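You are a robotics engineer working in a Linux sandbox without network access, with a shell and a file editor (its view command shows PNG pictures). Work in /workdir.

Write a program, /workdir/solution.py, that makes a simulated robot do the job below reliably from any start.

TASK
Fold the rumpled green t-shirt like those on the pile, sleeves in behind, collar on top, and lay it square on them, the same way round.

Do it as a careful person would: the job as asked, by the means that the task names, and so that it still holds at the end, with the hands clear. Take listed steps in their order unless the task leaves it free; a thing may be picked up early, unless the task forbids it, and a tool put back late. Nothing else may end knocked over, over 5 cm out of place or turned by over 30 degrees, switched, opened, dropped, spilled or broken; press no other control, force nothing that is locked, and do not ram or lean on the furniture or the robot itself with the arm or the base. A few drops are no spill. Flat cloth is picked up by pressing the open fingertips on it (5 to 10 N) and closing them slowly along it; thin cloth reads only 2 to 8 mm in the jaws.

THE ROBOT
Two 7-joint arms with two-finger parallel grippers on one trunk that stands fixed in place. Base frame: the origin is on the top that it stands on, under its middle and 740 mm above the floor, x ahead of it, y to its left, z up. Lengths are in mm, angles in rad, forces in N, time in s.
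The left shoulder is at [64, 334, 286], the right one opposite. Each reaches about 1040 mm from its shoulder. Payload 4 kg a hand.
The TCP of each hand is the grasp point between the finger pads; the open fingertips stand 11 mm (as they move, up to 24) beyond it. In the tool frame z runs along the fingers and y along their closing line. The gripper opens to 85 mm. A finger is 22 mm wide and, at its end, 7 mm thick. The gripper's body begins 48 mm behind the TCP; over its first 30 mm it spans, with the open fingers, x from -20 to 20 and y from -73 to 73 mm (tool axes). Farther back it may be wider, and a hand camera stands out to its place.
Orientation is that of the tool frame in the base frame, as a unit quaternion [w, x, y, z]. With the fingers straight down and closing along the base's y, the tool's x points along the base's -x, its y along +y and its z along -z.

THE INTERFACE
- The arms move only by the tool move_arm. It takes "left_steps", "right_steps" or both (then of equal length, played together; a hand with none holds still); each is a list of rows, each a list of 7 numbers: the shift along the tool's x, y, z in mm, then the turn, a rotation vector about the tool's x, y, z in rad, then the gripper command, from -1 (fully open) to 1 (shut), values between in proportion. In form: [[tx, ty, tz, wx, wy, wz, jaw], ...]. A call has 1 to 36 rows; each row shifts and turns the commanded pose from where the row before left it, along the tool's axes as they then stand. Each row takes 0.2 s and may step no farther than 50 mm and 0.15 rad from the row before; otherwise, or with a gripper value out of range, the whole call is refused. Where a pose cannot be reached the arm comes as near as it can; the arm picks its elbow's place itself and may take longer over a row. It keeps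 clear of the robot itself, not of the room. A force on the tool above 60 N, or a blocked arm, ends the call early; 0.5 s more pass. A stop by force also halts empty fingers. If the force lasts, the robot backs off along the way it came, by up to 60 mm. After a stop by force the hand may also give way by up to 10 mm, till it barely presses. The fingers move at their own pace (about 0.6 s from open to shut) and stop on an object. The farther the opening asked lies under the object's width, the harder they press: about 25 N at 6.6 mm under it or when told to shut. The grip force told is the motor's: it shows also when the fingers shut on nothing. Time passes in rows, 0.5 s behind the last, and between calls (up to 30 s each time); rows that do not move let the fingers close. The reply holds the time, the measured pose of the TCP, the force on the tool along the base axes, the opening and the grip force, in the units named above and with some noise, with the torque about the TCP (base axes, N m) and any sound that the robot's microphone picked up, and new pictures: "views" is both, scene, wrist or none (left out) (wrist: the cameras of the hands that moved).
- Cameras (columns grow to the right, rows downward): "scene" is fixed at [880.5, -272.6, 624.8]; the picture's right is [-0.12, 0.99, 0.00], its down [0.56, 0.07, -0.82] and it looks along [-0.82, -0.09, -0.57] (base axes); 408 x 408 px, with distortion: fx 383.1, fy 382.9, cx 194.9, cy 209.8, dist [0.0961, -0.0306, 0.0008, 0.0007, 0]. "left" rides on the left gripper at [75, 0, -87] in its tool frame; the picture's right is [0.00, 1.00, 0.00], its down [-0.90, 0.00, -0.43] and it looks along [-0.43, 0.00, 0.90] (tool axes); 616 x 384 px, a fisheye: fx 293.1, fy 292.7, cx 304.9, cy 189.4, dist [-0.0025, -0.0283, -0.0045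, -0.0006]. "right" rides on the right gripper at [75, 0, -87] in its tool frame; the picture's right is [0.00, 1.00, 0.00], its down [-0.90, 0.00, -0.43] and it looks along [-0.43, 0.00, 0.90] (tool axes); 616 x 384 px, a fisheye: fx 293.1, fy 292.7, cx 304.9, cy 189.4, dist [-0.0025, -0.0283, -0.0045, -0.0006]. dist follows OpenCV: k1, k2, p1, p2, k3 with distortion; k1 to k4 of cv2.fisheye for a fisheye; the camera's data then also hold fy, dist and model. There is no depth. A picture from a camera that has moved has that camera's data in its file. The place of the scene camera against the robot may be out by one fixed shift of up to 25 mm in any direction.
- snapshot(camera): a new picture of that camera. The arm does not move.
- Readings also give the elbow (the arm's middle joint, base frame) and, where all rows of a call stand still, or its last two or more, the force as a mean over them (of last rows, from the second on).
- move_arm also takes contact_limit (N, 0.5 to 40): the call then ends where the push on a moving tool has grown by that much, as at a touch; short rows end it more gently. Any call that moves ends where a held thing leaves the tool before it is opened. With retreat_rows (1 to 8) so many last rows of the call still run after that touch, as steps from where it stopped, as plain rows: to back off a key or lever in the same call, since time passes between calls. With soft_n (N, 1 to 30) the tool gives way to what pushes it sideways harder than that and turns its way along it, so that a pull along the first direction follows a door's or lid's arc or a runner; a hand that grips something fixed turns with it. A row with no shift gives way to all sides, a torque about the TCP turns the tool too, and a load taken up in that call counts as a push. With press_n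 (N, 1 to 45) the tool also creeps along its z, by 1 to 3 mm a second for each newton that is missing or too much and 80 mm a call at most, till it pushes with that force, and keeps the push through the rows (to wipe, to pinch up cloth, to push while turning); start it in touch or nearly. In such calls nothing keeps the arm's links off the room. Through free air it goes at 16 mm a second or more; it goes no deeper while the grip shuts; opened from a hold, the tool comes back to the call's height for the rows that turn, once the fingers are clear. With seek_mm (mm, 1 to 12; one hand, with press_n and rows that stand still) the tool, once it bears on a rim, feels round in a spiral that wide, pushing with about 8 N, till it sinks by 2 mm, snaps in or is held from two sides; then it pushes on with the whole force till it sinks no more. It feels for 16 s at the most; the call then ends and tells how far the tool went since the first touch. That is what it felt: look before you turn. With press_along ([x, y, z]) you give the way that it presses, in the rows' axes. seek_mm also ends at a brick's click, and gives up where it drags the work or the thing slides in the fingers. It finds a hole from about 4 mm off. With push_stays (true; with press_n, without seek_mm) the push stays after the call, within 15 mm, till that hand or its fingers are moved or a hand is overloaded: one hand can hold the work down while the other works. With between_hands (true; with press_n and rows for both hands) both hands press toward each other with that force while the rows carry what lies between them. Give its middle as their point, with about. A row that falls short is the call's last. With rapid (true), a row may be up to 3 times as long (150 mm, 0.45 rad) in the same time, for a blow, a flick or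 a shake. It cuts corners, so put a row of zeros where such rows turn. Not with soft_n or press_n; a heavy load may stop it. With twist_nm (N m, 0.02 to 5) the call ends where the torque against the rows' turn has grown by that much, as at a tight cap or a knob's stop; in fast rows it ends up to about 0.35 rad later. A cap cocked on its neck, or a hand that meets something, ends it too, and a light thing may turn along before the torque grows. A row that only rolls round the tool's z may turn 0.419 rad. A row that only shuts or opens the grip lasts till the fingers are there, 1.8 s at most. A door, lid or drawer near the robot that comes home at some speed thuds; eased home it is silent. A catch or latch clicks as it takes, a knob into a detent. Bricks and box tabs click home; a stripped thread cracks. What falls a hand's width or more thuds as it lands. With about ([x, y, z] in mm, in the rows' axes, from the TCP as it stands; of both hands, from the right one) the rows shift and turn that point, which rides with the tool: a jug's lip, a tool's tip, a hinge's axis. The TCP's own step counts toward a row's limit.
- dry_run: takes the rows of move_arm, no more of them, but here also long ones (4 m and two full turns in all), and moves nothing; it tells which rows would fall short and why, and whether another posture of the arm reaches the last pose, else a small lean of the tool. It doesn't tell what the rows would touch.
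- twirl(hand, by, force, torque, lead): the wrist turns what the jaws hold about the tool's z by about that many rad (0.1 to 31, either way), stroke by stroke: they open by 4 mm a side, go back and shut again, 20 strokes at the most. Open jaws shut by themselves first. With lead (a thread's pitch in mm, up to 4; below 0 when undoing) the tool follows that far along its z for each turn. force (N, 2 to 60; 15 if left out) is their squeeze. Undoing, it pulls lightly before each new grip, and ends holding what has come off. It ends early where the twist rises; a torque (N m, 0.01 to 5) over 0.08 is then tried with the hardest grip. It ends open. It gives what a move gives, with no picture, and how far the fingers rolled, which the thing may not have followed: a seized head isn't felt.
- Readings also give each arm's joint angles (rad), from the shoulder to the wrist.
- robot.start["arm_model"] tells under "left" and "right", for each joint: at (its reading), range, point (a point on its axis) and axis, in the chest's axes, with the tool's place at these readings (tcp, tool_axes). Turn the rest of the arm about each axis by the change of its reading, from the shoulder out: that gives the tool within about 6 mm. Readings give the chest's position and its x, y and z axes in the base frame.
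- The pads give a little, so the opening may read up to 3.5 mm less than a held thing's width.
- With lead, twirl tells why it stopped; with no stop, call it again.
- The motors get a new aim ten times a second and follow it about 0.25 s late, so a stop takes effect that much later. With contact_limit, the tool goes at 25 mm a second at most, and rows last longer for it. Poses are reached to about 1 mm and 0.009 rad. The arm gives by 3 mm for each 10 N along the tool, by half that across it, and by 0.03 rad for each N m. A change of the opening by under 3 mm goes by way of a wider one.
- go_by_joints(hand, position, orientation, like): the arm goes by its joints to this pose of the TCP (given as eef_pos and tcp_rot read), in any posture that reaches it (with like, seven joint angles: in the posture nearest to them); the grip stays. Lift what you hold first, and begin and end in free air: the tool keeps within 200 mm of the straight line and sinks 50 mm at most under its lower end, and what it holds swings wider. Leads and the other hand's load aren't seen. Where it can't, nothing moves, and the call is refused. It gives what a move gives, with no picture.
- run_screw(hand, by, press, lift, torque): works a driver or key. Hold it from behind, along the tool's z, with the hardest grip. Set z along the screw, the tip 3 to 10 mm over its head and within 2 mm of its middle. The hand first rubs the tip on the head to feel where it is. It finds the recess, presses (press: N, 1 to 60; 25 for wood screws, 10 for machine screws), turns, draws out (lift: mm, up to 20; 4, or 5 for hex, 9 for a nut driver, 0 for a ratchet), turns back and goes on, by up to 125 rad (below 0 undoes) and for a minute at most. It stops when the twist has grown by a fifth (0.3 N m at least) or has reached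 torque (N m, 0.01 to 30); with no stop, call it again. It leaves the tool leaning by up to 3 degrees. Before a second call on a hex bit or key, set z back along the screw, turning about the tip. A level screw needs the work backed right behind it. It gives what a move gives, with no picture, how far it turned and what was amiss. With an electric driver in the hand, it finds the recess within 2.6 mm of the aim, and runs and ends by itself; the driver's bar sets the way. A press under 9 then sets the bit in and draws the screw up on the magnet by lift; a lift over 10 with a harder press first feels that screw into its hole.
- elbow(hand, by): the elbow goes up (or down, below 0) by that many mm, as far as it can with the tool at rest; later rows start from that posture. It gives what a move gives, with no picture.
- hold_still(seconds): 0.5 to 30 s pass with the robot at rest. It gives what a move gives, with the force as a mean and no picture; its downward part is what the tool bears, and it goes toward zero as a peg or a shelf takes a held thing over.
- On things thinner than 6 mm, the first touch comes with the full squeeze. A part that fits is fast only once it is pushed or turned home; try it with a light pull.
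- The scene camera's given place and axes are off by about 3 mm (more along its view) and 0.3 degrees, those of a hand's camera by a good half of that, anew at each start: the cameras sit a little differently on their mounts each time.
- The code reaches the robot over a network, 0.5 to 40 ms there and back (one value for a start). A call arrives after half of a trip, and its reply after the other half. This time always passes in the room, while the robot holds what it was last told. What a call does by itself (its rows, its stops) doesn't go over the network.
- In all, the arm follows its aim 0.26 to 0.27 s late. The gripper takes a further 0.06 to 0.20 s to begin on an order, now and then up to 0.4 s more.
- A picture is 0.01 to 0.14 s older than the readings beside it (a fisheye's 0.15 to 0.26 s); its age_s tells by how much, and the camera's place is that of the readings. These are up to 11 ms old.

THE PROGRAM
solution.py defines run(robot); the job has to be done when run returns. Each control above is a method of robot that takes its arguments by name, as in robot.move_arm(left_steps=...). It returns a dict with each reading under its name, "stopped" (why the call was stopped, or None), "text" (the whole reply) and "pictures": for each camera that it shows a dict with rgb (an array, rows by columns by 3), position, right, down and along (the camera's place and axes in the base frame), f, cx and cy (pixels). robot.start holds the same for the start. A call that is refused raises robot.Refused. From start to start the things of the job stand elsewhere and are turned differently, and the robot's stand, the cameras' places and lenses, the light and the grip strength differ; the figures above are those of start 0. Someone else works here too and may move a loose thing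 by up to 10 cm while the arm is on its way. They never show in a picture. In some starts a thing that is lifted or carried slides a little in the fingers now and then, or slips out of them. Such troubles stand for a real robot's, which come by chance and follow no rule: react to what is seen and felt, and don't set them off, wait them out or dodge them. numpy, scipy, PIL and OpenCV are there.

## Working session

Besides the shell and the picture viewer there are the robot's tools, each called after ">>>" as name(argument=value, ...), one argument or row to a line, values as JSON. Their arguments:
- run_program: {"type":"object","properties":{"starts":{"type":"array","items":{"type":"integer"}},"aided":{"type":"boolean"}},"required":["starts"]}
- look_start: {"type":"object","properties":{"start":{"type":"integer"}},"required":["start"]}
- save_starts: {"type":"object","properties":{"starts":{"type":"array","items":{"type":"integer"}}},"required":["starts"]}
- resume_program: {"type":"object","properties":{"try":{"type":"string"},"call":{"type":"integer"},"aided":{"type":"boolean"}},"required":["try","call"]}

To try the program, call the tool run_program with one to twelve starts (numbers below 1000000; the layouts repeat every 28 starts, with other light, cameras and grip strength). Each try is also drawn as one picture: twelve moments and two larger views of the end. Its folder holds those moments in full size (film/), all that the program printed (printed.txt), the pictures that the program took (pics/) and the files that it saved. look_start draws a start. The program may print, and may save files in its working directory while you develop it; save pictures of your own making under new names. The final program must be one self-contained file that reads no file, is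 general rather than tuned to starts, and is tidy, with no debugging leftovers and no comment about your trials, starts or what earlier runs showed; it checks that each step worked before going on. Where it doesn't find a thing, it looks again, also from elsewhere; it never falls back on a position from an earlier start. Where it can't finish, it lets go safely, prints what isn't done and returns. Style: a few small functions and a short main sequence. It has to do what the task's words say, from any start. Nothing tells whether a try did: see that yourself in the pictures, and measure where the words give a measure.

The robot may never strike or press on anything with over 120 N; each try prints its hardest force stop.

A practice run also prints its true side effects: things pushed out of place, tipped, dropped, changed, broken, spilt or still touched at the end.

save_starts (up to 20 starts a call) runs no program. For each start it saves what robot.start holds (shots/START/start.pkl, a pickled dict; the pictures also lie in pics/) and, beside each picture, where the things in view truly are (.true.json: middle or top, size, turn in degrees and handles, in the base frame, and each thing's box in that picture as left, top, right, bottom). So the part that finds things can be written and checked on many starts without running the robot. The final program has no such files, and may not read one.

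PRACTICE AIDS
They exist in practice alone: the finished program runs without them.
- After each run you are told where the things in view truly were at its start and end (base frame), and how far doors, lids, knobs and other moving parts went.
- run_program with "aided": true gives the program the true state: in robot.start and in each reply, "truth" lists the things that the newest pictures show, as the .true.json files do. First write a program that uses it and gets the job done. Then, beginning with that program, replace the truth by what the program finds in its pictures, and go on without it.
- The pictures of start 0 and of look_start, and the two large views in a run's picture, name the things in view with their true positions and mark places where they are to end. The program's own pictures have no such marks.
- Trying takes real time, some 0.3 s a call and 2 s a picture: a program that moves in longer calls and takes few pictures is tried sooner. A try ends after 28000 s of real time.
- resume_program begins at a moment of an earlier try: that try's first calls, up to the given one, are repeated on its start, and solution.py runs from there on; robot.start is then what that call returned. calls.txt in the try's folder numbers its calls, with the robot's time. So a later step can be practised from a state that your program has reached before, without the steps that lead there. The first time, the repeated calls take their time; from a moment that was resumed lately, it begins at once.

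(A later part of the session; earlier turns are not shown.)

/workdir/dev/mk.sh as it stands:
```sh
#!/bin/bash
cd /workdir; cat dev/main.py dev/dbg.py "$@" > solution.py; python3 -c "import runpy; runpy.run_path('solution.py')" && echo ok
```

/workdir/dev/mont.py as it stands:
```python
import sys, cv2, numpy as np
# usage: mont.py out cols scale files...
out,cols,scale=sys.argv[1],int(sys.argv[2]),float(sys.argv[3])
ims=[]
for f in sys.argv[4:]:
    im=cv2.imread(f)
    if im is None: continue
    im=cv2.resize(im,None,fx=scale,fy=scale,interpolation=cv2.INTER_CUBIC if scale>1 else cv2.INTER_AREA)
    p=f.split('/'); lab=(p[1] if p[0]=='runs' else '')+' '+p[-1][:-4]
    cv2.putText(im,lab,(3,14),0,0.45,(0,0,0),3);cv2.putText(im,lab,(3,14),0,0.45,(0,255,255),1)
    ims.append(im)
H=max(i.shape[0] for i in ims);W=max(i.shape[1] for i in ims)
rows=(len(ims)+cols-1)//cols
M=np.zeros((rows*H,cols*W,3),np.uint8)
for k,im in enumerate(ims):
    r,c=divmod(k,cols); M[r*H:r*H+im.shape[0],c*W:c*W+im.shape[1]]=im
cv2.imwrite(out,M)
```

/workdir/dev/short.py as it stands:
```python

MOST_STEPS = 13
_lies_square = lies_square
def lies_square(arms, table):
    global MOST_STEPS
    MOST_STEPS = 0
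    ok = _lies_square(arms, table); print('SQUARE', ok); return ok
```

```bash
cd /workdir && sed -n 420,900p dev/main.py
```

```text
    def place(self, v, u):
        return self.origin + v * self.along + u * self.across

    def local(self, points):
        return (points - self.origin) @ axes(self.angle).T

    def ends(self, u):
        """Where the cloth begins and ends along the line at this distance from its middle."""
        return self.span(1, u)

    def sides(self, v):
        """Where the cloth begins and ends across the line at this distance from its hem."""
        return self.span(0, v)

    def span(self, axis, value):
        points = self.local(GRID[self.patch])
        found = points[np.abs(points[:, axis] - value) < 6, 1 - axis]
        if not len(found):
            raise Trouble("the shirt does not lie as its outline says")
        return found.min(), found.max()

    def nearest(self, point, depth):
        """The nearest place that is this deep in the cloth and on the table."""
        points = GRID[(self.depth >= depth) & (GRID[..., 0] < self.front - 34)]
        return points[np.argmin(np.linalg.norm(points - point, axis=1))]

    def corner(self, tip, depth=34):
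        """A grip on a corner or lobe of the rim."""
        near = GRID[self.patch & (np.linalg.norm(GRID - tip, axis=-1) < 60)]
        way = unit(tip - near.mean(0))
        return Grip(tip - depth * way, way, depth + 10, 0.1)


class Table:
    """The table's edges, the pile, and the free place where the shirt is worked."""

    def __init__(self, pictures):
        self.front, self.wall = table_edges(View(pictures))
        self.near = max(self.front - 350, 75.0)
        found = packets(View(pictures, PILE_HEIGHT))
        if not found:
            raise Trouble("the pile is not in view")
        self.set_pile(found[0])

    def set_pile(self, pile):
        self.pile, self.taken = pile, ndimage.binary_dilation(pile.patch, iterations=12)
        self.end = min(GRID[pile.patch][:, 1].min() - 80, 230.0)
        self.y = max(min(-60.0, self.end - 220), self.wall + 340)

    def clear_of_edges(self, points):
        """Those of the points at which the fingers find the table under them."""
        x, y = points.T
        points = points[(x > x_off_feet(y, 105)) & (x < self.front - 18) & (y < self.end + 45)]
        if not len(points):
            raise Trouble("no part of the shirt lies on the free place")
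        return points

    def follow_pile(self, pictures):
        """Notes where the pile is now, if it can be seen bare."""
        for pile in packets(View(pictures, PILE_HEIGHT)):
            if np.linalg.norm(pile.middle - self.pile.middle) < 130 and np.abs(pile.size - PILE_SIZE).max() < 30:
                self.set_pile(pile)
                return True
        return False


def look(arms, left, right):
    """Pictures from both hands, held high over these two y."""
    rot = leaned(down(), X, 0.12)
    arms.travel({"left": ((440, left, 400), rot), "right": ((440, right, 400), rot)})
    arms.go({h: (None, None, 85) for h in HANDS}, hold=1, views="wrist")
    return [arms.state["pictures"][h] for h in HANDS]


def survey(arms):
    """Brings the hands away from the table's ends, unwinding the wrists, and looks over the whole table."""
    arms.go({h: ((420, 200 * SIDE[h], 380), arms.rot(h) @ turn(Z, -0.7 * SIDE[h] * arms.state[h + "_joint angles"][6]))
             for h in HANDS})
    for places in ((300, -150), (450, -250), (150, -200)):
        try:
            return Table(look(arms, *places))
        except Trouble as trouble:
            print("Looking again:", trouble)
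    raise Trouble("the table and the pile were not found")


def look_at_pile(arms, table):
    y = table.pile.middle[1]
    return look(arms, y, min(y - 300, 0))[:1]


def find_shirt(arms, table):
    """A view of the free place and the shirt's patch in it; no patch if the shirt is not there."""
    for y in (table.y, table.y + 120):
        pictures = look(arms, y + 150, y - 150)
        table.follow_pile(pictures)
        view = View(pictures)
        patches = [p for p in view.patches(without=table.taken) if GRID[p][:, 1].mean() < table.end + 50]
        if patches:
            return view, patches[0]
    return view, None


# Spreading

def make_room(arms, table, hand, y):
    """Takes the other hand out of the way of this one, which is to work at this y."""
    if hand == "right":
        swing = np.clip((y - 20) / 300, -0.3, 1.2)
        arms.travel({"left": (at(SHOULDER["left"][:2] + 420 * heading(swing), 400), down(swing))})
    else:
        arms.travel({"right": ((440, np.clip(y - 320, table.wall + 150, 0), 400), down())})


def draw_out(arms, table, hand, side=1):
    """Lifts the held shirt high and draws it out along the free place, to the left (1) or to the right (-1)."""
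    x, y, z = arms.pos(hand)
    right_end = max(table.end - 550, table.wall + 150) if hand == "right" else table.y
    begin, end = (right_end, table.end) if side > 0 else (table.end - 40, right_end)
    arms.carry({hand: ((min(x + 30, table.front), y, min(z + 150, 450)),)}, {hand: ((450, (y + begin) / 2, 420),)},
               {hand: ((450, begin, 500), down())})
    arms.travel({hand: ((table.front - 80, begin, 500), down())})
    arms.carry({hand: ((table.front - 180, end, 14),)})
    release(arms, (0, 20 * side))


def drag_out(arms, table, shirt, away_from, side=1):
    """Draws the shirt out by the tip that lies farthest from a point, which frees what is tucked in."""
    make_room(arms, table, "right", table.end)
    pinch(arms, {"right": shirt.corner(farthest(table.clear_of_edges(shirt.rim), away_from))})
    draw_out(arms, table, "right", side)


def drag_back(arms, table, shirt, away_from):
    """Draws the shirt out to the right by a corner of its hem, so that the opposite sleeve trails."""
    drag_out(arms, table, shirt, away_from, -1)


def take_back(arms, table, on_pile):
    """Draws a shirt that lies badly on or beside the pile back to the free place."""
    view = View(look_at_pile(arms, table), PILE_HEIGHT / 2)
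    beside = view.patches(without=table.taken)
    if not beside and not on_pile:
        raise Trouble("the shirt is not in view")
    point = GRID.reshape(-1, 2)[np.argmax(depth_in(beside[0]))] if beside else table.pile.middle
    make_room(arms, table, "left", table.y)
    pinch(arms, {"left": Grip(point, Y[:2], 60, 0)}, level=0 if beside else PILE_HEIGHT + 5)
    draw_out(arms, table, "left")


def lay_inward(arms, table, left_x, right_x, y):
    """Lifts the shirt between both hands, draws its top edge taut and lays it in over the table's edge."""
    span = np.linalg.norm(arms.pos("left") - arms.pos("right")) - 10

    def both(x, z, skew=0):
        return {h: ((x + s * skew / 2, y + s * span / 2, z),) for h, s in zip(HANDS, (1, -1))}

    arms.carry({h: (arms.pos(h) + (10, -4 * SIDE[h], 100),) for h in HANDS}, both(table.front - 30, 380))
    span += 200
    arms.carry({**both(table.front - 30, 380), "step": 3}, contact_limit=2)
    span = np.linalg.norm(arms.pos("left") - arms.pos("right")) - 4
    x, skew = (left_x + right_x) / 2, left_x - right_x
    span = np.sqrt(span ** 2 - skew ** 2)
    arms.carry(both(table.front + 35, 370, skew), both(table.front + 35, 200, skew),
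               both(table.front - 130, 75, skew), both(x, 12, skew))


def open_out(arms, table, shirt):
    """Spreads the drawn-out shirt between its two ends, which are a sleeve and the opposite corner of the hem."""
    points = table.clear_of_edges(shirt.rim)
    corner = farthest(points, (table.front - 180, table.end))
    pinch(arms, {"left": shirt.corner(farthest(points, corner), 38), "right": shirt.corner(corner, 38)})
    x, between_feet = max(table.near + 10, 125), table.near < 115
    lay_inward(arms, table, x, x + 45, min(table.end - 220, 0) if between_feet else table.y)
    release(arms, (-15, 0))


def shift_grip(arms, table, shirt):
    """Spreads the shirt between its left end and its far corner, so that a flap rolled around its ends falls out."""
    points = table.clear_of_edges(shirt.rim)
    left = farthest(points, farthest(points, (table.front - 180, table.end)))
    corner = points[np.argmax(points @ (1, 0.2) - 999 * (np.linalg.norm(points - left, axis=1) < 270))]
    pinch(arms, {"left": shirt.corner(left, 38), "right": shirt.corner(corner, 36)})
    lay_inward(arms, table, table.near + 10, table.near + 20, table.y)
    release(arms, (-20, 0))


def side_grips(table, shirt):
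    """Grips on the far side: at the hem's corner and at the shoulder, or at the sleeve if the shoulder is tucked in."""
    points = table.clear_of_edges(shirt.rim)
    v, u = shirt.local(points).T
    corner = shirt.corner(points[np.argmax(u - 1.3 * v)], 36)
    shoulder = shirt.nearest(shirt.place(385, 140), 16)
    if np.linalg.norm(shoulder - shirt.place(385, 140)) > 70:
        return {"left": shirt.corner(points[np.argmax(u + 0.7 * v)], 38), "right": corner}
    return {"left": Grip(shoulder, shirt.across, 46, 0), "right": corner}


def turn_over(arms, table, shirt):
    """Lifts the shirt by its far side and lays it down again, flatter and on its other face."""
    pinch(arms, side_grips(table, shirt))
    lay_inward(arms, table, table.near + 15, table.near, table.y)
    release(arms, (-25, 0))


# Folding

def fold_near_side(arms, table, shirt):
    """Lifts the face-up shirt on its far fold line, so that this side falls behind, and lays it face down."""
    u = shirt.sides(40)[1] - 58
    grips = {"left": Grip(shirt.place(shirt.ends(96)[1] - 15, 96), shirt.across, 44, 0),
             "right": Grip(shirt.place(shirt.ends(u)[0] + 34, u), -shirt.along, 44, 0.1)}
    pinch(arms, grips)
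    x = max(table.front - 312, 95)
    lay_inward(arms, table, x, max(x + 10, 160), max(min(table.y, -160), table.wall + 310))
    release(arms, (-25, 0))


def fold_far_side(arms, table, shirt):
    """Lays the far side and its sleeve over the face-down shirt."""
    places = np.arange(40, 380, 20.0)
    near = np.polyfit(places, [shirt.sides(v)[0] for v in places], 1)
    hinge = shirt.place(0, np.polyval(near, 0) + 174)
    outward = axes(angle_of(shirt.place(420, np.polyval(near, 420) + 192) - hinge))[1]
    u = shirt.sides(40)[1]
    hem = Grip(shirt.place(shirt.ends(u - 20)[0] + 16, u - 28), shirt.across, 36, 0.1)
    points = shirt.local(shirt.rim)
    tip = shirt.corner(shirt.place(*points[np.argmax(points[:, 1] + 0.3 * points[:, 0])]))
    grips = {"left": Grip(tip.point, shirt.across, 42, 0.08).within(table.front), "right": hem.within(table.front)}
    pinch(arms, grips)
    held, rots = {h: grip.point for h, grip in grips.items()}, dict(arms.wish)
    radius = {h: (held[h] - hinge) @ outward for h in HANDS}
    swing = {"left": 7 * shirt.along - radius["left"] * outward, "right": -radius["right"] * outward}
    arms.carry(*({"step": 30, **{h: (at(held[h] + swing[h] * (1 - np.cos(a)), 12 + 0.8 * radius[h] * np.sin(a)),
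                                     leaned(rots[h], -outward, 0.08 * a)) for h in HANDS}}
                 for a in np.linspace(0.6, np.pi, 6)))
    release(arms, -50 * outward)


def abreast(middle, angle, z, span, lean):
    """Both hands side by side across the heading, a little apart and leaned toward it, more so near their shoulders."""
    along, across = axes(angle)
    poses = {}
    for h, s in zip(HANDS, (-1, 1)):
        pos = at(middle + s * across * span / 2, z)
        rots = [leaned(leaned(down(angle - np.pi / 2), along, a), s * across, APART) for a in np.arange(lean, 0.8, 0.02)]
        poses[h] = pos, next((r for r in rots if np.linalg.norm(pos - HAND * r[:, 2] - SHOULDER[h]) > 271), rots[0])
    return poses


def over(pile, s, z, span, lean=0.0):
    """Both hands abreast over the pile, `s` from its middle away from the collar and `z` above it."""
    return abreast(pile.middle - s * pile.toward_collar, angle_of(-pile.toward_collar), PILE_HEIGHT + z, span, lean)


def drape(arms, pile, middle, angle, span):
    """Lifts the strip by its shoulders, lays its hem half on the pile and the collar half back over it."""
    out = angle_of(-pile.toward_collar)
    arms.carry({**abreast(middle + (10, -10), angle, 80, span, 0.1), "step": 20},
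               abreast(middle + (50, 20), angle, 250, span, 0.05), abreast(middle + (100, 70), angle - 0.4, 425, span, 0))
    places = np.linspace([*middle + (100, 70), angle - 0.4], [*pile.middle + 30 * heading(out), out], 4)[1:]
    arms.carry(*({**abreast(place[:2], place[2], 440, span, 0), "step": 30} for place in places))
    arms.carry({**over(pile, -70, 394, span), "step": 20}, hold=3)
    arms.carry(*({**over(pile, s, z, span), "step": 30} for s, z in ((-54, 368), (42, 277), (133, 190))))
    with suppress(Trouble):
        arms.carry(*({**over(pile, s, z, span, lean), "step": 30} for s, z, lean in ((80, 150, 0), (0, 85, 0), (-55, 24, 0.06))))


def stroke_collar(arms, pile, span):
    """Lets go of the shoulders, strokes them down and lifts the hands."""
    arms.go({h: (None, None, 26) for h in HANDS}, hold=1)
    with suppress(Trouble):
        arms.go(over(pile, -105, 27, span, 0.25), over(pile, -100, 70, span, 0.25))
    arms.go(over(pile, 0, 130, span))


def lies_square(arms, table):
    """Whether the pile still shows one outline, with a print on top that lies as the pile's own did."""
    def long_axis(points):
        return np.linalg.eigh(np.cov(points.T))[1][:, 1]

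    pile = table.pile
    place = pile.print.mean(0) + 20 * pile.toward_collar
    return any(np.linalg.norm(top.middle - pile.middle) < 22 and (top.size < pile.size + 48).all()
               and len(top.print) > 0.5 * len(pile.print) and np.linalg.norm(top.print.mean(0) - place) < 40
               and abs(long_axis(top.print) @ long_axis(pile.print)) > np.cos(0.25)
               for top in packets(View(look_at_pile(arms, table), PILE_HEIGHT + 20)))


def lay_on_pile(arms, table, shirt):
    """Takes the folded strip by both shoulders and lays it, folded in half, on the pile."""
    if not table.follow_pile(look_at_pile(arms, table)):
        raise Trouble("the pile is not in view")
    u, span = np.mean(shirt.sides(380)), 146
    spots = {h: shirt.place(shirt.ends(u + s * span / 2)[1] - 52, u + s * span / 2) for h, s in zip(HANDS, (-1, 1))}
    pinch(arms, {h: Grip(spots[h], shirt.along, 64, 0.14) for h in HANDS}, APART, least=3.4)
    drape(arms, table.pile, np.mean(list(spots.values()), axis=0), shirt.angle, span - 5)
    stroke_collar(arms, table.pile, span - 5)
    make_room(arms, table, "left", table.pile.middle[1])
    if not lies_square(arms, table):
        raise Trouble("the shirt does not lie square on the pile")


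# The job

def let_go(arms, table):
    """Opens and raises the hands; a shirt that hangs from one of them is first laid on the free place."""
    keep = [h for h in arms.holding() if arms.pos(h)[2] > 150 or arms.pos(h)[1] > table.end + 50][:1]
    free = [h for h in HANDS if h not in keep]
    with suppress(Trouble):
        arms.go({h: (None, None, 40) for h in free}, hold=1)
        arms.go({h: (at(arms.pos(h), max(arms.pos(h)[2], 130)),) for h in free})
    with suppress(Trouble):
        for hand in keep:
            make_room(arms, table, hand, max(table.end, arms.pos(hand)[1]) if hand == "right" else table.y)
            draw_out(arms, table, hand)


def next_step(arms, table, tried, troubles):
    """Looks at the shirt and returns the step that suits it as it lies, with what that step needs."""
    view, patch = find_shirt(arms, table)
    if patch is None:
        return take_back, lay_on_pile in tried
    last, stuck = tried[-1] if tried else None, troubles >= 2
    for folds in {fold_near_side: [1], fold_far_side: [2, 1], lay_on_pile: [2]}.get(last, []):
        shirt = Shirt(view, patch, folds, table.front)
        if shirt.miss < 12 - folds and not shirt.face_up and not stuck:
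            return (fold_far_side if folds == 1 else lay_on_pile), shirt
    shirt = Shirt(view, patch, 0, table.front)
    if not stuck:
        if last in ([open_out] if troubles else [drag_out, drag_back]):
            return open_out, shirt
        if shirt.lies_ready():
            return fold_near_side, shirt
        span = np.linalg.norm(np.subtract(*(grip.point for grip in side_grips(table, shirt).values())))
        if area(patch) > 70000 and abs(wrap(shirt.angle - 2)) < 1.75 and 210 < span < 460 and tried[-5:] != [turn_over] * 5:
            return turn_over, shirt
        if last in (open_out, shift_grip) and tried[-2:] != [shift_grip] * 2:
            return shift_grip, shirt
        if area(patch) > 90000:
            return drag_back, shirt, shirt.place(SHIRT_LENGTH, 0)
    count = tried.count(drag_out)
    return drag_out, shirt, GRID[patch].mean(0) - (330 if count else 30) * heading(1.6 * (1 - count))


def run(robot):
    arms, tried, troubles = Arms(robot), [], 0
    try:
        table = survey(arms)
    except Trouble as trouble:
        return print("Not done, the shirt was not touched:", trouble)
    while len(tried) < MOST_STEPS and troubles < 6:
        try:
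            step, *needs = next_step(arms, table, tried, troubles)
            tried.append(step)
            step(arms, table, *needs)
            if step is lay_on_pile:
                return
            troubles = 0
        except Trouble as trouble:
            print("Looking again:", trouble)
            let_go(arms, table)
            troubles += 1
    print("Not done: the shirt does not lie folded on the pile.")
```

```bash
cd /workdir && cp dev/main.py dev/main_029.py && bash dev/mk.sh dev/short.py
```

```text
ok
```

>>> run_program(
  starts=[60,62,87,54],
)

```text
start 60: the program ran to its end; ended at 277 s after 87 calls; force stops 0; side effects: none; picture: runs/029_start60/film.png
truly, at the start (base frame, mm): green t-shirt middle [245.0, -87.0, 26.0]
truly, at the end (base frame, mm): green t-shirt middle [142.0, 526.0, 58.0]
Looking again: the pile is not in view
[7] v02_pile [142.8 518.1] out 20.7 [183.6 216.7] print [161.8 521.2] 4548
[10] v03_shirt0 34k miss 13.7/22/28 ang 258 print 0  -> drag_out r(154,-35) w3.0
[22] v04_shirt0 55k miss 12.4/19/23 ang 260 print 0  -> open_out l(218,228) w4.1 r(253,-152) w4.9
[34] v05_shirt0 53k miss 13.1/17/29 ang 269 print 0  -> shift_grip l(132,208) w4.5 r(240,-17) w3.4
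[46] v06_shirt0 129k miss 8.2/7/5 ang 78 print 4524  -> fold_near_side l(377,104) w4.4 r(306,-245) w3.8
[58] v07_shirt1 108k miss 5.2/4/5 ang 99 print 0  -> fold_far_side l(345,49) w3.0 r(340,-269) w2.8
[68] v08_shirt2 73k miss 5.4/4/4 ang 99 print 0  -> lay_on_pile[71] v09_pile [142.5 521.6] out 21.0 [180.6 218. ] print [161.6 522.2] 4516
 w [3.9, 5.1] l(91,48) w3.9 r(235,69) w5.1
  ! 82 right hand out of reach, approached as far as the arm can: row 2 (row 2: the arm would meet the robot's body; short by 6.0 mm and 0.07 rad)
[87] v10_pile [146. 522.] out 26.6 [198.6 236.1] print [150.3 529.1] 3804
SQUARE True

start 62: the program ran to its end; ended at 458 s after 144 calls; force stops 0; side effects: none; picture: runs/029_start62/film.png
truly, at the start (base frame, mm): green t-shirt middle [250.0, -398.0, 26.0]
truly, at the end (base frame, mm): green t-shirt middle [221.0, 153.0, 57.0]
[4] v01_pile [223.  146.2] out 8.3 [198.6 216.7] print [242.5 151.6] 5048
  pile followed to [243.8 134.6] [170.9 219.1]
[7] v02_shirt0 35k miss 14.7/37/8 ang 181 print 0  -> drag_out r(179,-321) w2.9
[19] v03_shirt0 60k miss 12.0/21/8 ang 187 print 0  -> open_out l(316,-79) w6.4 r(374,-460) w4.1
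[31] v04_shirt0 58k miss 14.2/29/8 ang 183 print 0  -> shift_grip l(147,-74) w6.8 r(258,-393) w6.2
[43] v05_shirt0 78k miss 14.6/26/17 ang 194 print 4444  -> shift_grip l(146,-103) w5.7 r(332,-263) w2.7
[55] v06_shirt0 109k miss 10.2/14/4 ang 87 print 2936  -> turn_over l(444,-138) w3.4 r(410,-447) w3.0
[67] v07_shirt0 127k miss 10.1/3/9 ang 82 print 0  -> turn_over l(428,-132) w3.2 r(375,-464) w3.0
[79] v08_shirt0 125k miss 11.7/21/7 ang 85 print 4704  -> turn_over l(418,-138) w5.6 r(366,-465) w2.6
[91] v09_shirt0 128k miss 10.4/7/8 ang 83 print 0  -> turn_over l(416,-134) w5.6 r(367,-467) w3.5
[103] v10_shirt0 131k miss 9.0/6/15 ang 83 print 4780  -> fold_near_side l(383,-102) w3.0 r(340,-451) w6.3
[115] v11_shirt1 104k miss 9.3/4/20 ang 87 print 0  -> fold_far_side l(442,-202) w4.1 r(354,-500) w2.4
[125] v12_shirt2 68k miss 9.4/4/11 ang 93 print 0  -> lay_on_pile[128] v13_pile [221.5 153.2] out 9.5 [178.9 215.7] print [242.9 149.9] 4940
 w [7.6, 4.8] l(132,-152) w7.6 r(278,-132) w4.8
[144] v14_pile [224.2 160.6] out -168.4 [197.3 227.1] print [217.5 161.4] 4536
SQUARE True

start 87: the program ran to its end; ended at 337 s after 108 calls; force stops 0; side effects: none; picture: runs/029_start87/film.png
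truly, at the start (base frame, mm): green t-shirt middle [268.0, -158.0, 26.0]
truly, at the end (base frame, mm): green t-shirt middle [295.0, 371.0, 58.0]; folded green t-shirt middle [295.0, 372.0, 31.0], turned 65.0 degrees; folded green t-shirt middle [286.0, 368.0, 10.0], turned 63.0 degrees
[4] v01_pile [301.5 369.6] out -24.9 [180.  216.9] print [318.2 350.3] 4292
[7] v02_shirt0 34k miss 14.5/14/30 ang 88 print 0  -> drag_out r(216,-72) w4.7
[19] v03_shirt0 57k miss 12.0/17/22 ang 263 print 0  -> open_out l(315,159) w5.4 r(351,-230) w4.5
[31] v04_shirt0 54k miss 15.0/38/39 ang 296 print 0  -> shift_grip l(141,143) w5.8 r(266,-80) w3.9
[43] v05_shirt0 128k miss 10.2/6/31 ang 74 print 4152  -> turn_over l(452,62) w4.5 r(379,-239) w4.1
[55] v06_shirt0 120k miss 9.3/3/5 ang 88 print 0  -> turn_over l(376,120) w3.1 r(346,-223) w3.4
[67] v07_shirt0 129k miss 10.0/5/10 ang 80 print 4096  -> fold_near_side l(389,101) w5.1 r(337,-252) w3.5
[79] v08_shirt1 114k miss 7.7/3/7 ang 83 print 0  -> fold_far_side l(442,-70) w4.1 r(351,-364) w3.2
[89] v09_shirt2 75k miss 6.3/5/8 ang 91 print 0  -> lay_on_pile[92] v10_pile [301.5 371.1] out -24.4 [181.4 216.7] print [317.9 349.9] 4308
 w [6.9, 6.4] l(160,-0) w6.9 r(306,4) w6.4
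[108] v11_pile [300.1 376.5] out -18.0 [185.7 237.3] print [300.  348.6] 4684
SQUARE True

start 54: the program ran to its end; ended at 392 s after 123 calls; force stops 0; side effects: none; picture: runs/029_start54/film.png
truly, at the start (base frame, mm): green t-shirt middle [267.0, -41.0, 26.0]
truly, at the end (base frame, mm): green t-shirt middle [164.0, 552.0, 61.0]
Looking again: the pile is not in view
[7] v02_pile [170.4 539.8] out -13.1 [179.5 223.7] print [185.8 524.9] 4644
[10] v03_shirt0 33k miss 14.0/22/36 ang 263 print 0  -> drag_out r(169,1) w3.5
[22] v04_shirt0 60k miss 12.2/21/8 ang 186 print 0  -> open_out l(273,225) w4.1 r(304,-168) w3.6
[34] v05_shirt0 53k miss 14.9/30/8 ang 183 print 0  -> shift_grip l(120,200) w3.7 r(246,-117) w6.8
[46] v06_shirt0 79k miss 15.0/26/15 ang 194 print 4372  -> shift_grip l(100,101) w2.5 r(287,-66) w2.4
[58] v07_shirt0 105k miss 10.5/14/4 ang 82 print 728  -> turn_over l(404,72) w3.6 r(346,-221) w3.9
[70] v08_shirt0 127k miss 10.2/4/8 ang 81 print 0  -> turn_over l(372,90) w3.3 r(311,-240) w2.5
[82] v09_shirt0 128k miss 10.6/6/16 ang 84 print 4544  -> fold_near_side l(338,123) w3.4 r(312,-227) w5.6
[94] v10_shirt1 110k miss 10.6/10/32 ang 91 print 0  -> fold_far_side l(394,-3) w2.8 r(324,-268) w3.0
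[104] v11_shirt2 72k miss 6.7/6/5 ang 99 print 0  -> lay_on_pile[107] v12_pile [170.2 540.6] out -13.4 [179.2 220.4] print [186.6 526.1] 4720
 w [4.4, 8.0] l(88,45) w4.4 r(231,71) w8.0
  ! 118 right hand out of reach, approached as far as the arm can: row 1 (row 1: the arm would meet the robot's body; short by 3.0 mm and 0.017 rad)
[123] v13_pile [169.  544.7] out 176.4 [189. 255.] print [154.6 543. ] 5024
SQUARE True
```

View /workdir/runs/029_start60/film.png

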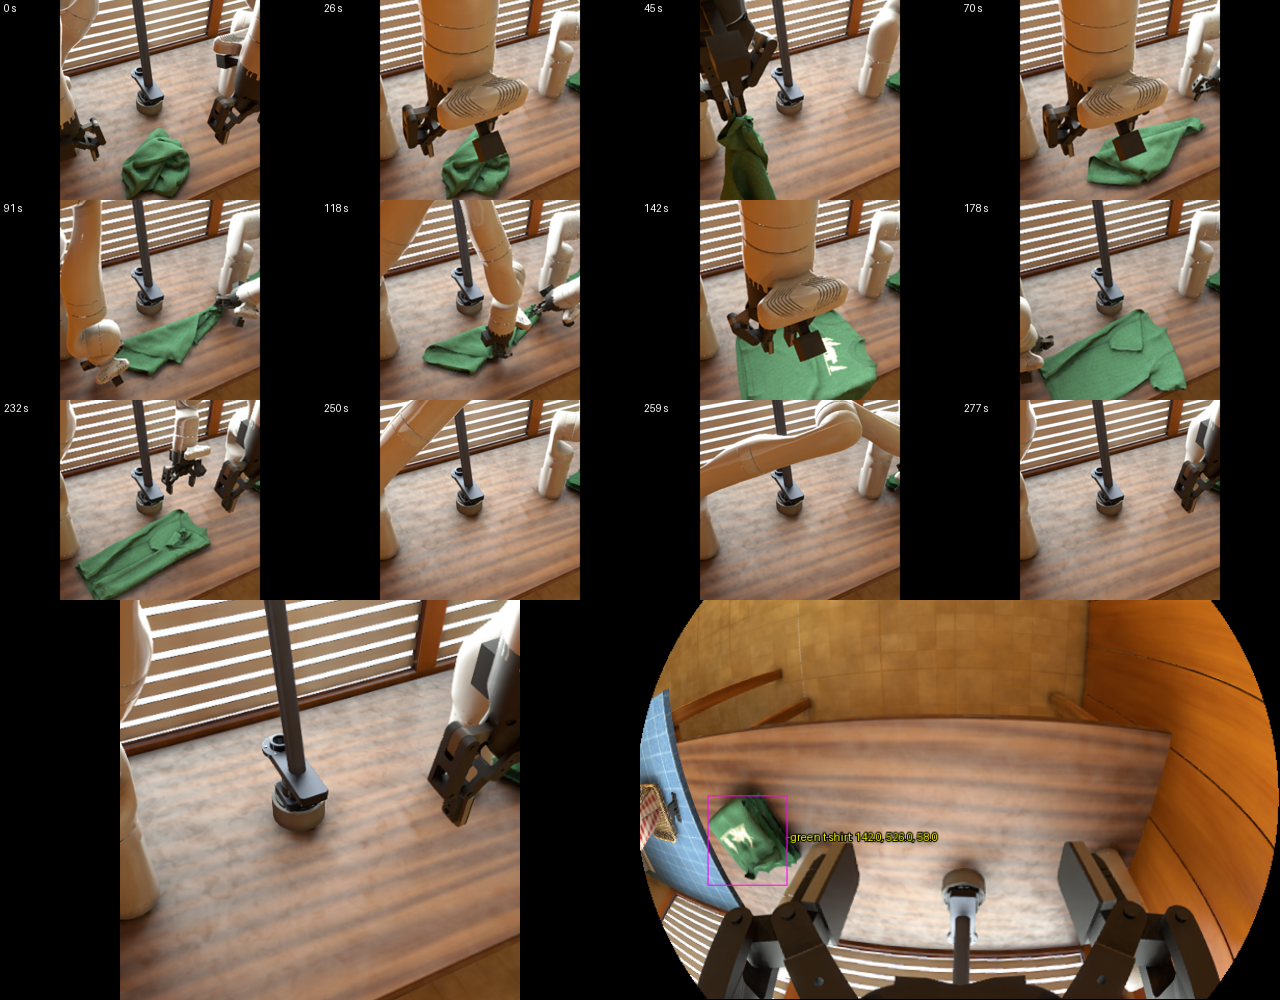

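View /workdir/runs/029_start62/film.png

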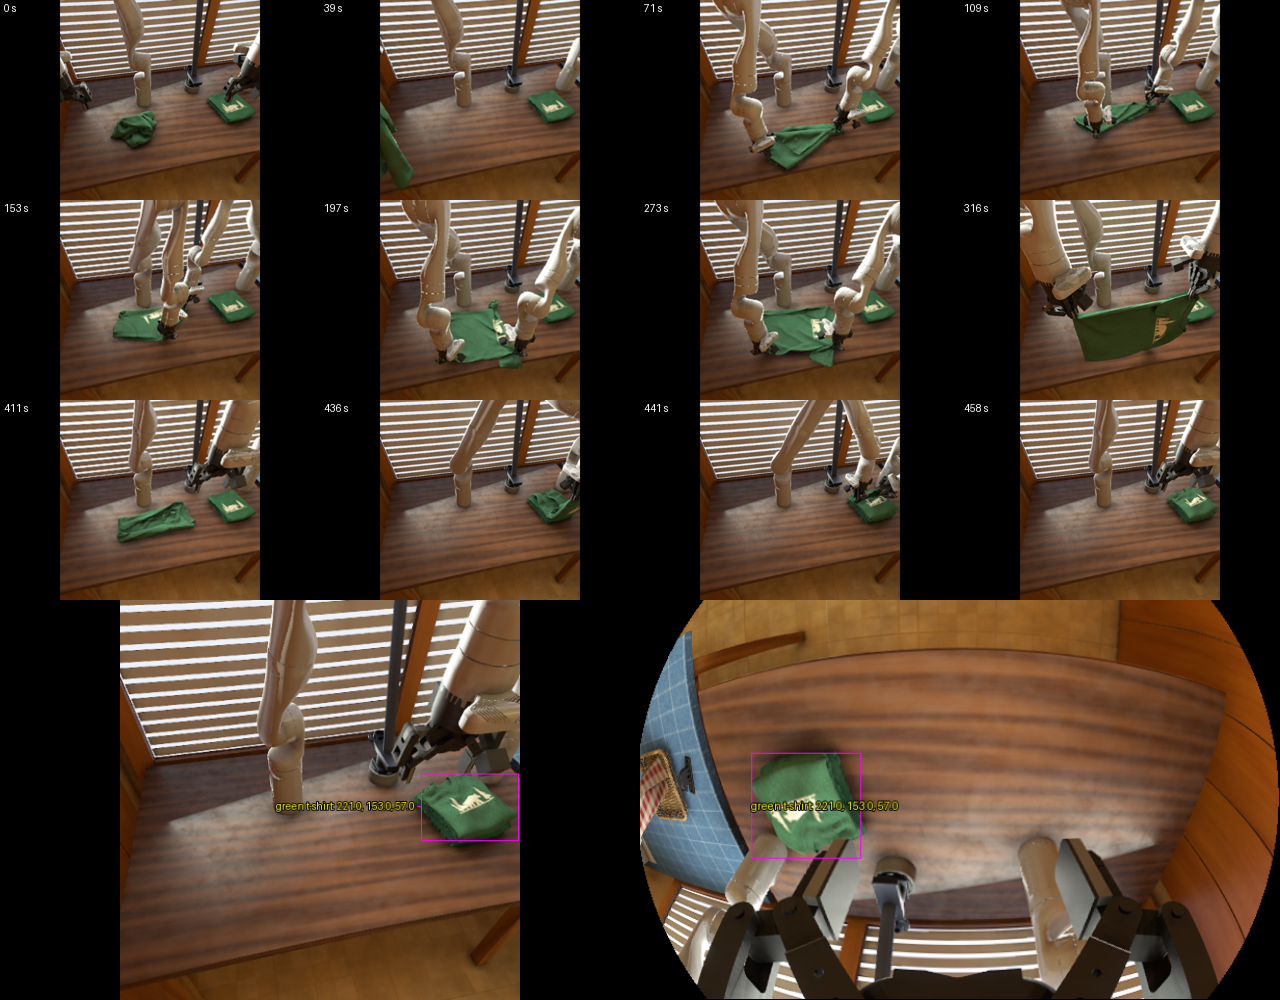

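```bash
cd /workdir && python3 dev/mont.py /tmp/m.png 4 0.62 $(for s in 60 62 87 54; do ls runs/029_start$s/v*.png | tail -5 | sed -n '1,3p;5p'; done)
```

```text
(no output)
```

View /tmp/m.png

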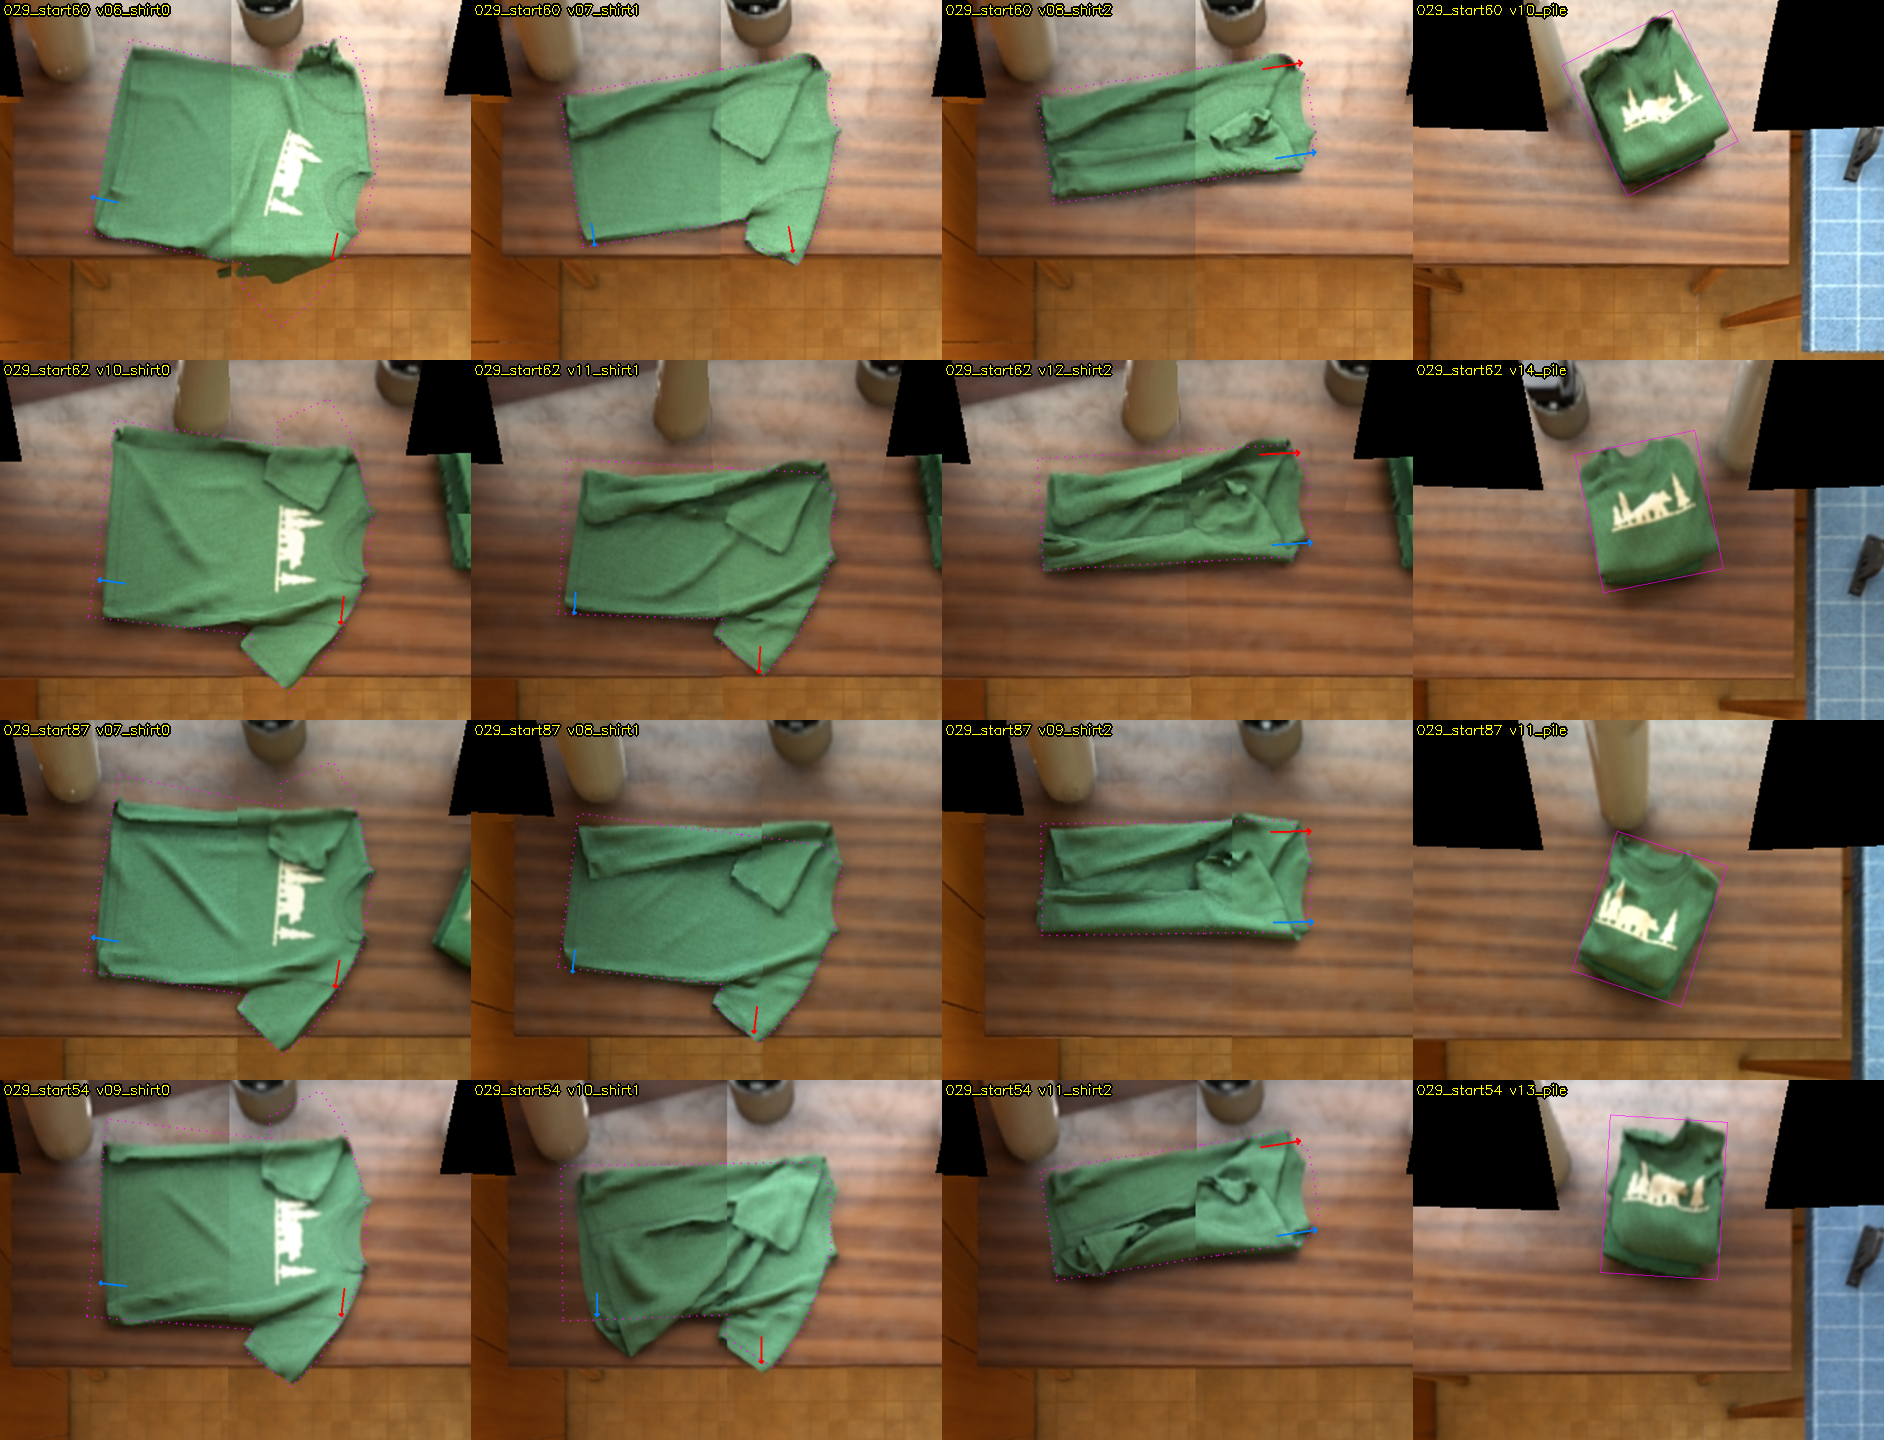

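```bash
cd /workdir && for s in 60 54; do ls runs/029_start$s/pics | grep png | tail -24 | tr '\n' ' '; echo; tail -18 runs/029_start$s/moves.txt | cut -c1-260; done
```

```text
102_scene.png 103_left.png 103_right.png 103_scene.png 104_left.png 104_right.png 104_scene.png 105_left.png 105_right.png 105_scene.png 106_left.png 106_right.png 106_scene.png 107_left.png 107_right.png 107_scene.png 108_left.png 108_right.png 108_scene.png 109_left.png 109_right.png 109_scene.png 113_left.png 113_right.png 
71 move_ 2 rt4 t224.3  l [443 518 424] w85.3 F[0.8 0.5 0.4] q[-0.4  0.4  0.   1.   0.   1.8  0.4] e[195 396 682] r [442  -1 424] w85.2 F[0.5 0.4 0.4] q[ 0.6  0.5 -0.   0.8 -0.1  1.9 -0.7] e[ 231 -206  649]
72 go_by 0 rt7 t232.5  l [ 83  82 134] w85.3 F[-0.4  0.4  0.5] q[ 1.6  0.1 -0.1  2.4  0.3  0.5 -2. ] e[ 64 276 702]
73 go_by 0 rt4 t235.2  r [232 105 134] w85.2 F[0.2 0.5 0.4] q[ 1.2  0.7 -0.   1.5 -0.   1.2 -1. ] e[171 -88 615]
74 move_ 3 rt9 t236.6  l [89 81 35] w65.0 F[-0.1 -0.5  0.9] q[ 1.2  0.5 -0.2  2.4  0.1  0.2 -1.6] e[143 137 649] r [235 105  34] w64.3 F[-0.2  1.1 -0.3] q[ 1.2  0.8 -0.   1.6 -0.   0.9 -1. ] e[196 -45 567]
75 move_ 13 rt52 t240.3  l [90 52 28] w3.9 F[0.9 1.8 6.4] q[ 1.5  0.5  0.   2.4  0.1  0.1 -1.7] e[ 78 111 647] r [239  75  27] w5.1 F[-0.5  1.5  8. ] q[ 1.1  0.8 -0.   1.7 -0.   0.8 -1. ] e[194 -59 576]
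76 move_ 13 rt49 t243.9  l [195 146 445] w3.9 F[ 0.2  0.5 -0.4] q[ 1.7 -0.3  0.4  1.7  0.2  1.7 -1. ] e[ 78 454 687] r [336 107 444] w4.7 F[-0.4  0.8 -0.1] q[ 0.9  0.5  0.   0.7 -0.2  1.9 -1.2] e[ 185 -162  653]
77 move_ 21 rt64 t249.6  l [142 601 466] w3.9 F[ 0.  -0.8 -0.1] q[ 0.7 -0.6  1.1  1.4  0.5  2.   2.6] e[-114  498  629] r [199 452 455] w4.7 F[0.  0.6 0.6] q[ 1.3  0.8  0.1  0.4 -0.4  1.3 -2.5] e[145 -29 571]
78 move_ 10 rt29 t252.6  l [ 52 566 458] w3.9 F[0.1 0.6 0.6] q[ 0.2 -0.5  1.   1.5  0.3  2.   2.1] e[-147  376  649] r [120 417 448] w4.7 F[-0.2  0.1  0.4] q[ 1.   0.9 -0.3  0.6 -0.8  1.3 -2.4] e[234 -55 556]
79 move_ 13 rt39 t256.3  l [240 639 256] w3.9 F[-1.1 -0.8  0.9] q[ 1.  -0.5  1.8  1.8  0.4  1.3  1.8] e[-36 522 646] r [288 490 250] w4.7 F[ 0.1 -0.3  0.1] q[ 1.3  1.1  0.2  0.4 -0.3  1.1 -2.4] e[169  28 481]
80 move_ 10 rt46 t259.3  l [ 65 571  93] w3.9 F[1.4 0.9 1.9] q[ 0.7 -0.7  1.9  2.4  0.8  0.9  1.8] e[-128  504  621] r [131 428  88] w4.7 F[0.2 0.3 0.4] q[ 1.2  1.2 -0.2  0.8 -0.6  1.  -2.1] e[221  27 447]
81 move_ 2 rt23 t260.6  l [ 65 571  93] w26.1 F[-0.7  0.4  0.2] q[ 0.7 -0.7  1.9  2.4  0.8  0.9  1.8] e[-126  507  619] r [131 428  88] w26.1 F[ 0.  -0.9  0.3] q[ 1.2  1.2 -0.2  0.8 -0.6  1.  -2.1] e[222  23 444]
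82 move_ 3 rt19 t261.8  l [ 25 555  92] w26.1 F[ 0.  -0.8 -0.4] q[ 0.8 -0.6  2.   2.4  0.9  1.   1.8] e[-103  518  626] r [125 418  88] w26.1 F[0.1 0.3 0.5] q[ 1.2  1.3 -0.1  0.6 -0.5  1.3 -2.3] e[204  44 415]
   ! right hand out of reach, approached as far as the arm can: row 2 (row 2: the arm would meet the robot's body; short by 6.0 mm and 0.07 rad)
83 move_ 4 rt21 t263.4  l [115 588 194] w26.1 F[0.1 0.  0.5] q[ 0.6 -0.5  1.6  2.2  0.5  1.1  2. ] e[-103  442  657] r [173 447 196] w26.1 F[ 0.3 -0.7  0.9] q[ 1.3  1.1  0.1  0.4 -0.3  1.4 -2.5] e[148  43 461]
84 go_by 0 rt9 t269.2  r [440   0 424] w26.1 F[1.2 0.1 0.6] q[ 0.7  0.5 -0.   0.8  0.   1.8 -0.7] e[ 213 -207  654]
85 go_by 0 rt2 t270.2  r [442  -1 423] w26.1 F[0.8 0.3 0.4] q[ 0.7  0.5 -0.   0.8 -0.1  1.9 -0.7] e[ 233 -204  650]
86 go_by 0 rt5 t275.4  l [443 521 424] w26.1 F[-0.3 -0.9  0.4] q[-0.4  0.4  0.   1.   0.   1.8  0.4] e[195 399 680]
87 move_ 2 rt5 t277.0  l [443 521 424] w85.4 F[0.5 0.2 0.8] q[-0.4  0.4  0.   1.   0.   1.8  0.4] e[195 398 677] r [442  -1 424] w85.2 F[0.4 0.9 0.2] q[ 0.7  0.5 -0.   0.8 -0.1  1.9 -0.7] e[ 231 -208  650]
144_scene.png 145_left.png 145_right.png 145_scene.png 146_left.png 146_right.png 146_scene.png 147_left.png 147_right.png 147_scene.png 148_left.png 148_right.png 148_scene.png 149_left.png 149_right.png 149_scene.png 150_left.png 150_right.png 150_scene.png 151_left.png 151_right.png 151_scene.png 155_left.png 155_right.png 
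107 move_ 2 rt3 t336.4  l [443 540 424] w84.9 F[-0.7  0.1 -0.7] q[-0.5  0.4  0.   1.   0.   1.9  0.5] e[200 404 676] r [442  -1 424] w85.0 F[ 0.4  0.1 -0.6] q[ 0.7  0.5 -0.   0.8 -0.1  1.9 -0.7] e[ 232 -205  649]
108 go_by 0 rt6 t345.6  l [ 80  79 134] w84.9 F[ 0.1 -0.5  0. ] q[ 1.6  0.1 -0.1  2.4  0.3  0.5 -2.1] e[ 64 275 700]
109 go_by 0 rt2 t348.3  r [229 107 133] w85.0 F[ 0.8 -0.8 -0.2] q[ 1.2  0.7 -0.   1.5 -0.   1.2 -1. ] e[168 -86 611]
110 move_ 3 rt6 t349.6  l [84 76 34] w64.6 F[-0.1  0.5 -0.5] q[ 1.3  0.5 -0.2  2.4  0.1  0.2 -1.6] e[130 131 650] r [228 106  33] w63.8 F[0.5 0.4 0.3] q[ 1.2  0.8  0.   1.6 -0.   0.9 -1. ] e[184 -42 566]
111 move_ 13 rt36 t352.9  l [87 47 28] w4.4 F[0.6 2.4 7.9] q[ 1.3  0.5 -0.1  2.4  0.1  0.1 -1.7] e[118 122 646] r [232  76  28] w8.0 F[-1.   1.8  6.9] q[ 1.1  0.8 -0.   1.7 -0.   0.9 -1. ] e[187 -55 579]
112 move_ 13 rt38 t356.2  l [191 146 448] w4.4 F[ 0.4  0.3 -0.1] q[ 1.4 -0.3  0.2  1.6  0.2  1.7 -0.9] e[ 49 446 691] r [330 106 444] w4.2 F[ 0.   0.7 -1.3] q[ 1.   0.5  0.1  0.8 -0.2  1.9 -1.2] e[ 182 -164  654]
113 move_ 23 rt52 t362.3  l [218 604 463] w4.4 F[ 0.3 -0.9  0.4] q[ 1.1 -0.6  1.2  1.3  0.5  2.   2.7] e[-47 535 642] r [192 449 458] w3.5 F[0.5 0.1 0.1] q[ 1.2  0.8  0.1  0.4 -0.6  1.3 -2.8] e[171 -39 571]
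114 move_ 9 rt25 t365.0  l [120 628 460] w4.4 F[-0.6  0.4  0.3] q[ 0.7 -0.5  1.4  1.3  0.4  2.   2.3] e[-78 458 662] r [104 474 445] w3.5 F[ 0.4  0.7 -0.6] q[ 1.1  1.  -0.2  0.3 -0.9  1.3 -2.9] e[212  -4 501]
115 move_ 14 rt36 t368.9  l [318 580 256] w4.4 F[-0.3 -0.2 -0.2] q[ 1.4 -0.6  1.7  1.8  0.5  1.4  2. ] e[ 23 568 630] r [278 432 254] w3.5 F[-0.4  0.2 -0.2] q[ 1.3  1.1  0.3  0.4 -0.3  1.3 -2.8] e[151  23 490]
116 move_ 11 rt50 t372.4  l [134 625  91] w4.4 F[ 0.4 -0.9  1.2] q[ 1.  -0.8  1.9  2.2  0.9  1.   2. ] e[-86 595 582] r [116 474  80] w3.5 F[-0.3 -0.4  0.8] q[ 1.1  1.3 -0.3  0.8 -0.9  0.9 -2.5] e[243  32 399]
117 move_ 2 rt19 t373.8  l [134 625  91] w26.4 F[-0.7  0.1  0.9] q[ 1.  -0.8  1.9  2.2  0.9  1.   2. ] e[-84 593 581] r [116 473  79] w26.2 F[-0.4  0.3  0.9] q[ 1.1  1.3 -0.3  0.8 -0.9  0.9 -2.5] e[245  32 400]
118 move_ 4 rt19 t375.4  l [120 629  91] w26.4 F[ 0.6 -0.2  0.6] q[ 1.1 -0.8  2.   2.2  0.9  1.1  2. ] e[-74 593 586] r [102 477  82] w26.2 F[-1.3 -0.3  1. ] q[ 1.2  1.3 -0.2  0.7 -0.8  1.  -2.6] e[218  43 401]
   ! right hand out of reach, approached as far as the arm can: row 1 (row 1: the arm would meet the robot's body; short by 3.0 mm and 0.017 rad)
119 move_ 3 rt15 t376.8  l [188 614 194] w26.4 F[-0.2  0.7  0.4] q[ 1.  -0.6  1.7  2.   0.6  1.2  2.1] e[-72 543 625] r [164 463 190] w26.2 F[ 0.2  0.5 -0.9] q[ 1.2  1.1  0.   0.5 -0.6  1.3 -2.9] e[186  32 457]
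120 go_by 0 rt11 t383.6  r [440   0 424] w26.2 F[-0.3  0.9  0.5] q[ 0.7  0.5 -0.   0.8  0.   1.8 -0.7] e[ 214 -206  656]
121 go_by 0 rt3 t389.1  l [443 540 424] w26.4 F[-0.1  0.1 -0.5] q[-0.4  0.4  0.   1.   0.   1.9  0.5] e[204 406 674]
122 go_by 0 rt1 t390.0  r [442  -1 424] w26.2 F[ 0.9 -0.4  0.2] q[ 0.7  0.5 -0.   0.8 -0.1  1.9 -0.7] e[ 229 -204  650]
123 move_ 2 rt3 t391.6  l [443 540 424] w84.8 F[-0.6 -0.1  0.5] q[-0.4  0.4  0.   1.   0.   1.9  0.5] e[204 406 674] r [442  -1 424] w84.7 F[-0.6 -0.6 -0.4] q[ 0.7  0.5 -0.   0.8 -0.1  1.9 -0.7] e[ 229 -204  650]
```

```bash
cd /workdir && python3 - <<'E'
import cv2,glob,numpy as np
ims=[]
for s in (60,62,87,54):
    f=sorted(glob.glob(f'runs/029_start{s}/pics/*left.png'))[-1]
    im=cv2.imread(f)
    g=im.astype(int); m=((g[...,1]-g[...,2])>12)&((g[...,1]-g[...,0])>5)
    ys,xs=np.nonzero(m); cy,cx=int(np.median(ys)),int(np.median(xs))
    c=im[max(cy-80,0):cy+80,cx-80:cx+80]
    ims.append(cv2.resize(c,(480,480),interpolation=cv2.INTER_CUBIC))
cv2.imwrite('/tmp/e.png',np.hstack(ims))
E
```

```text
(no output)
```

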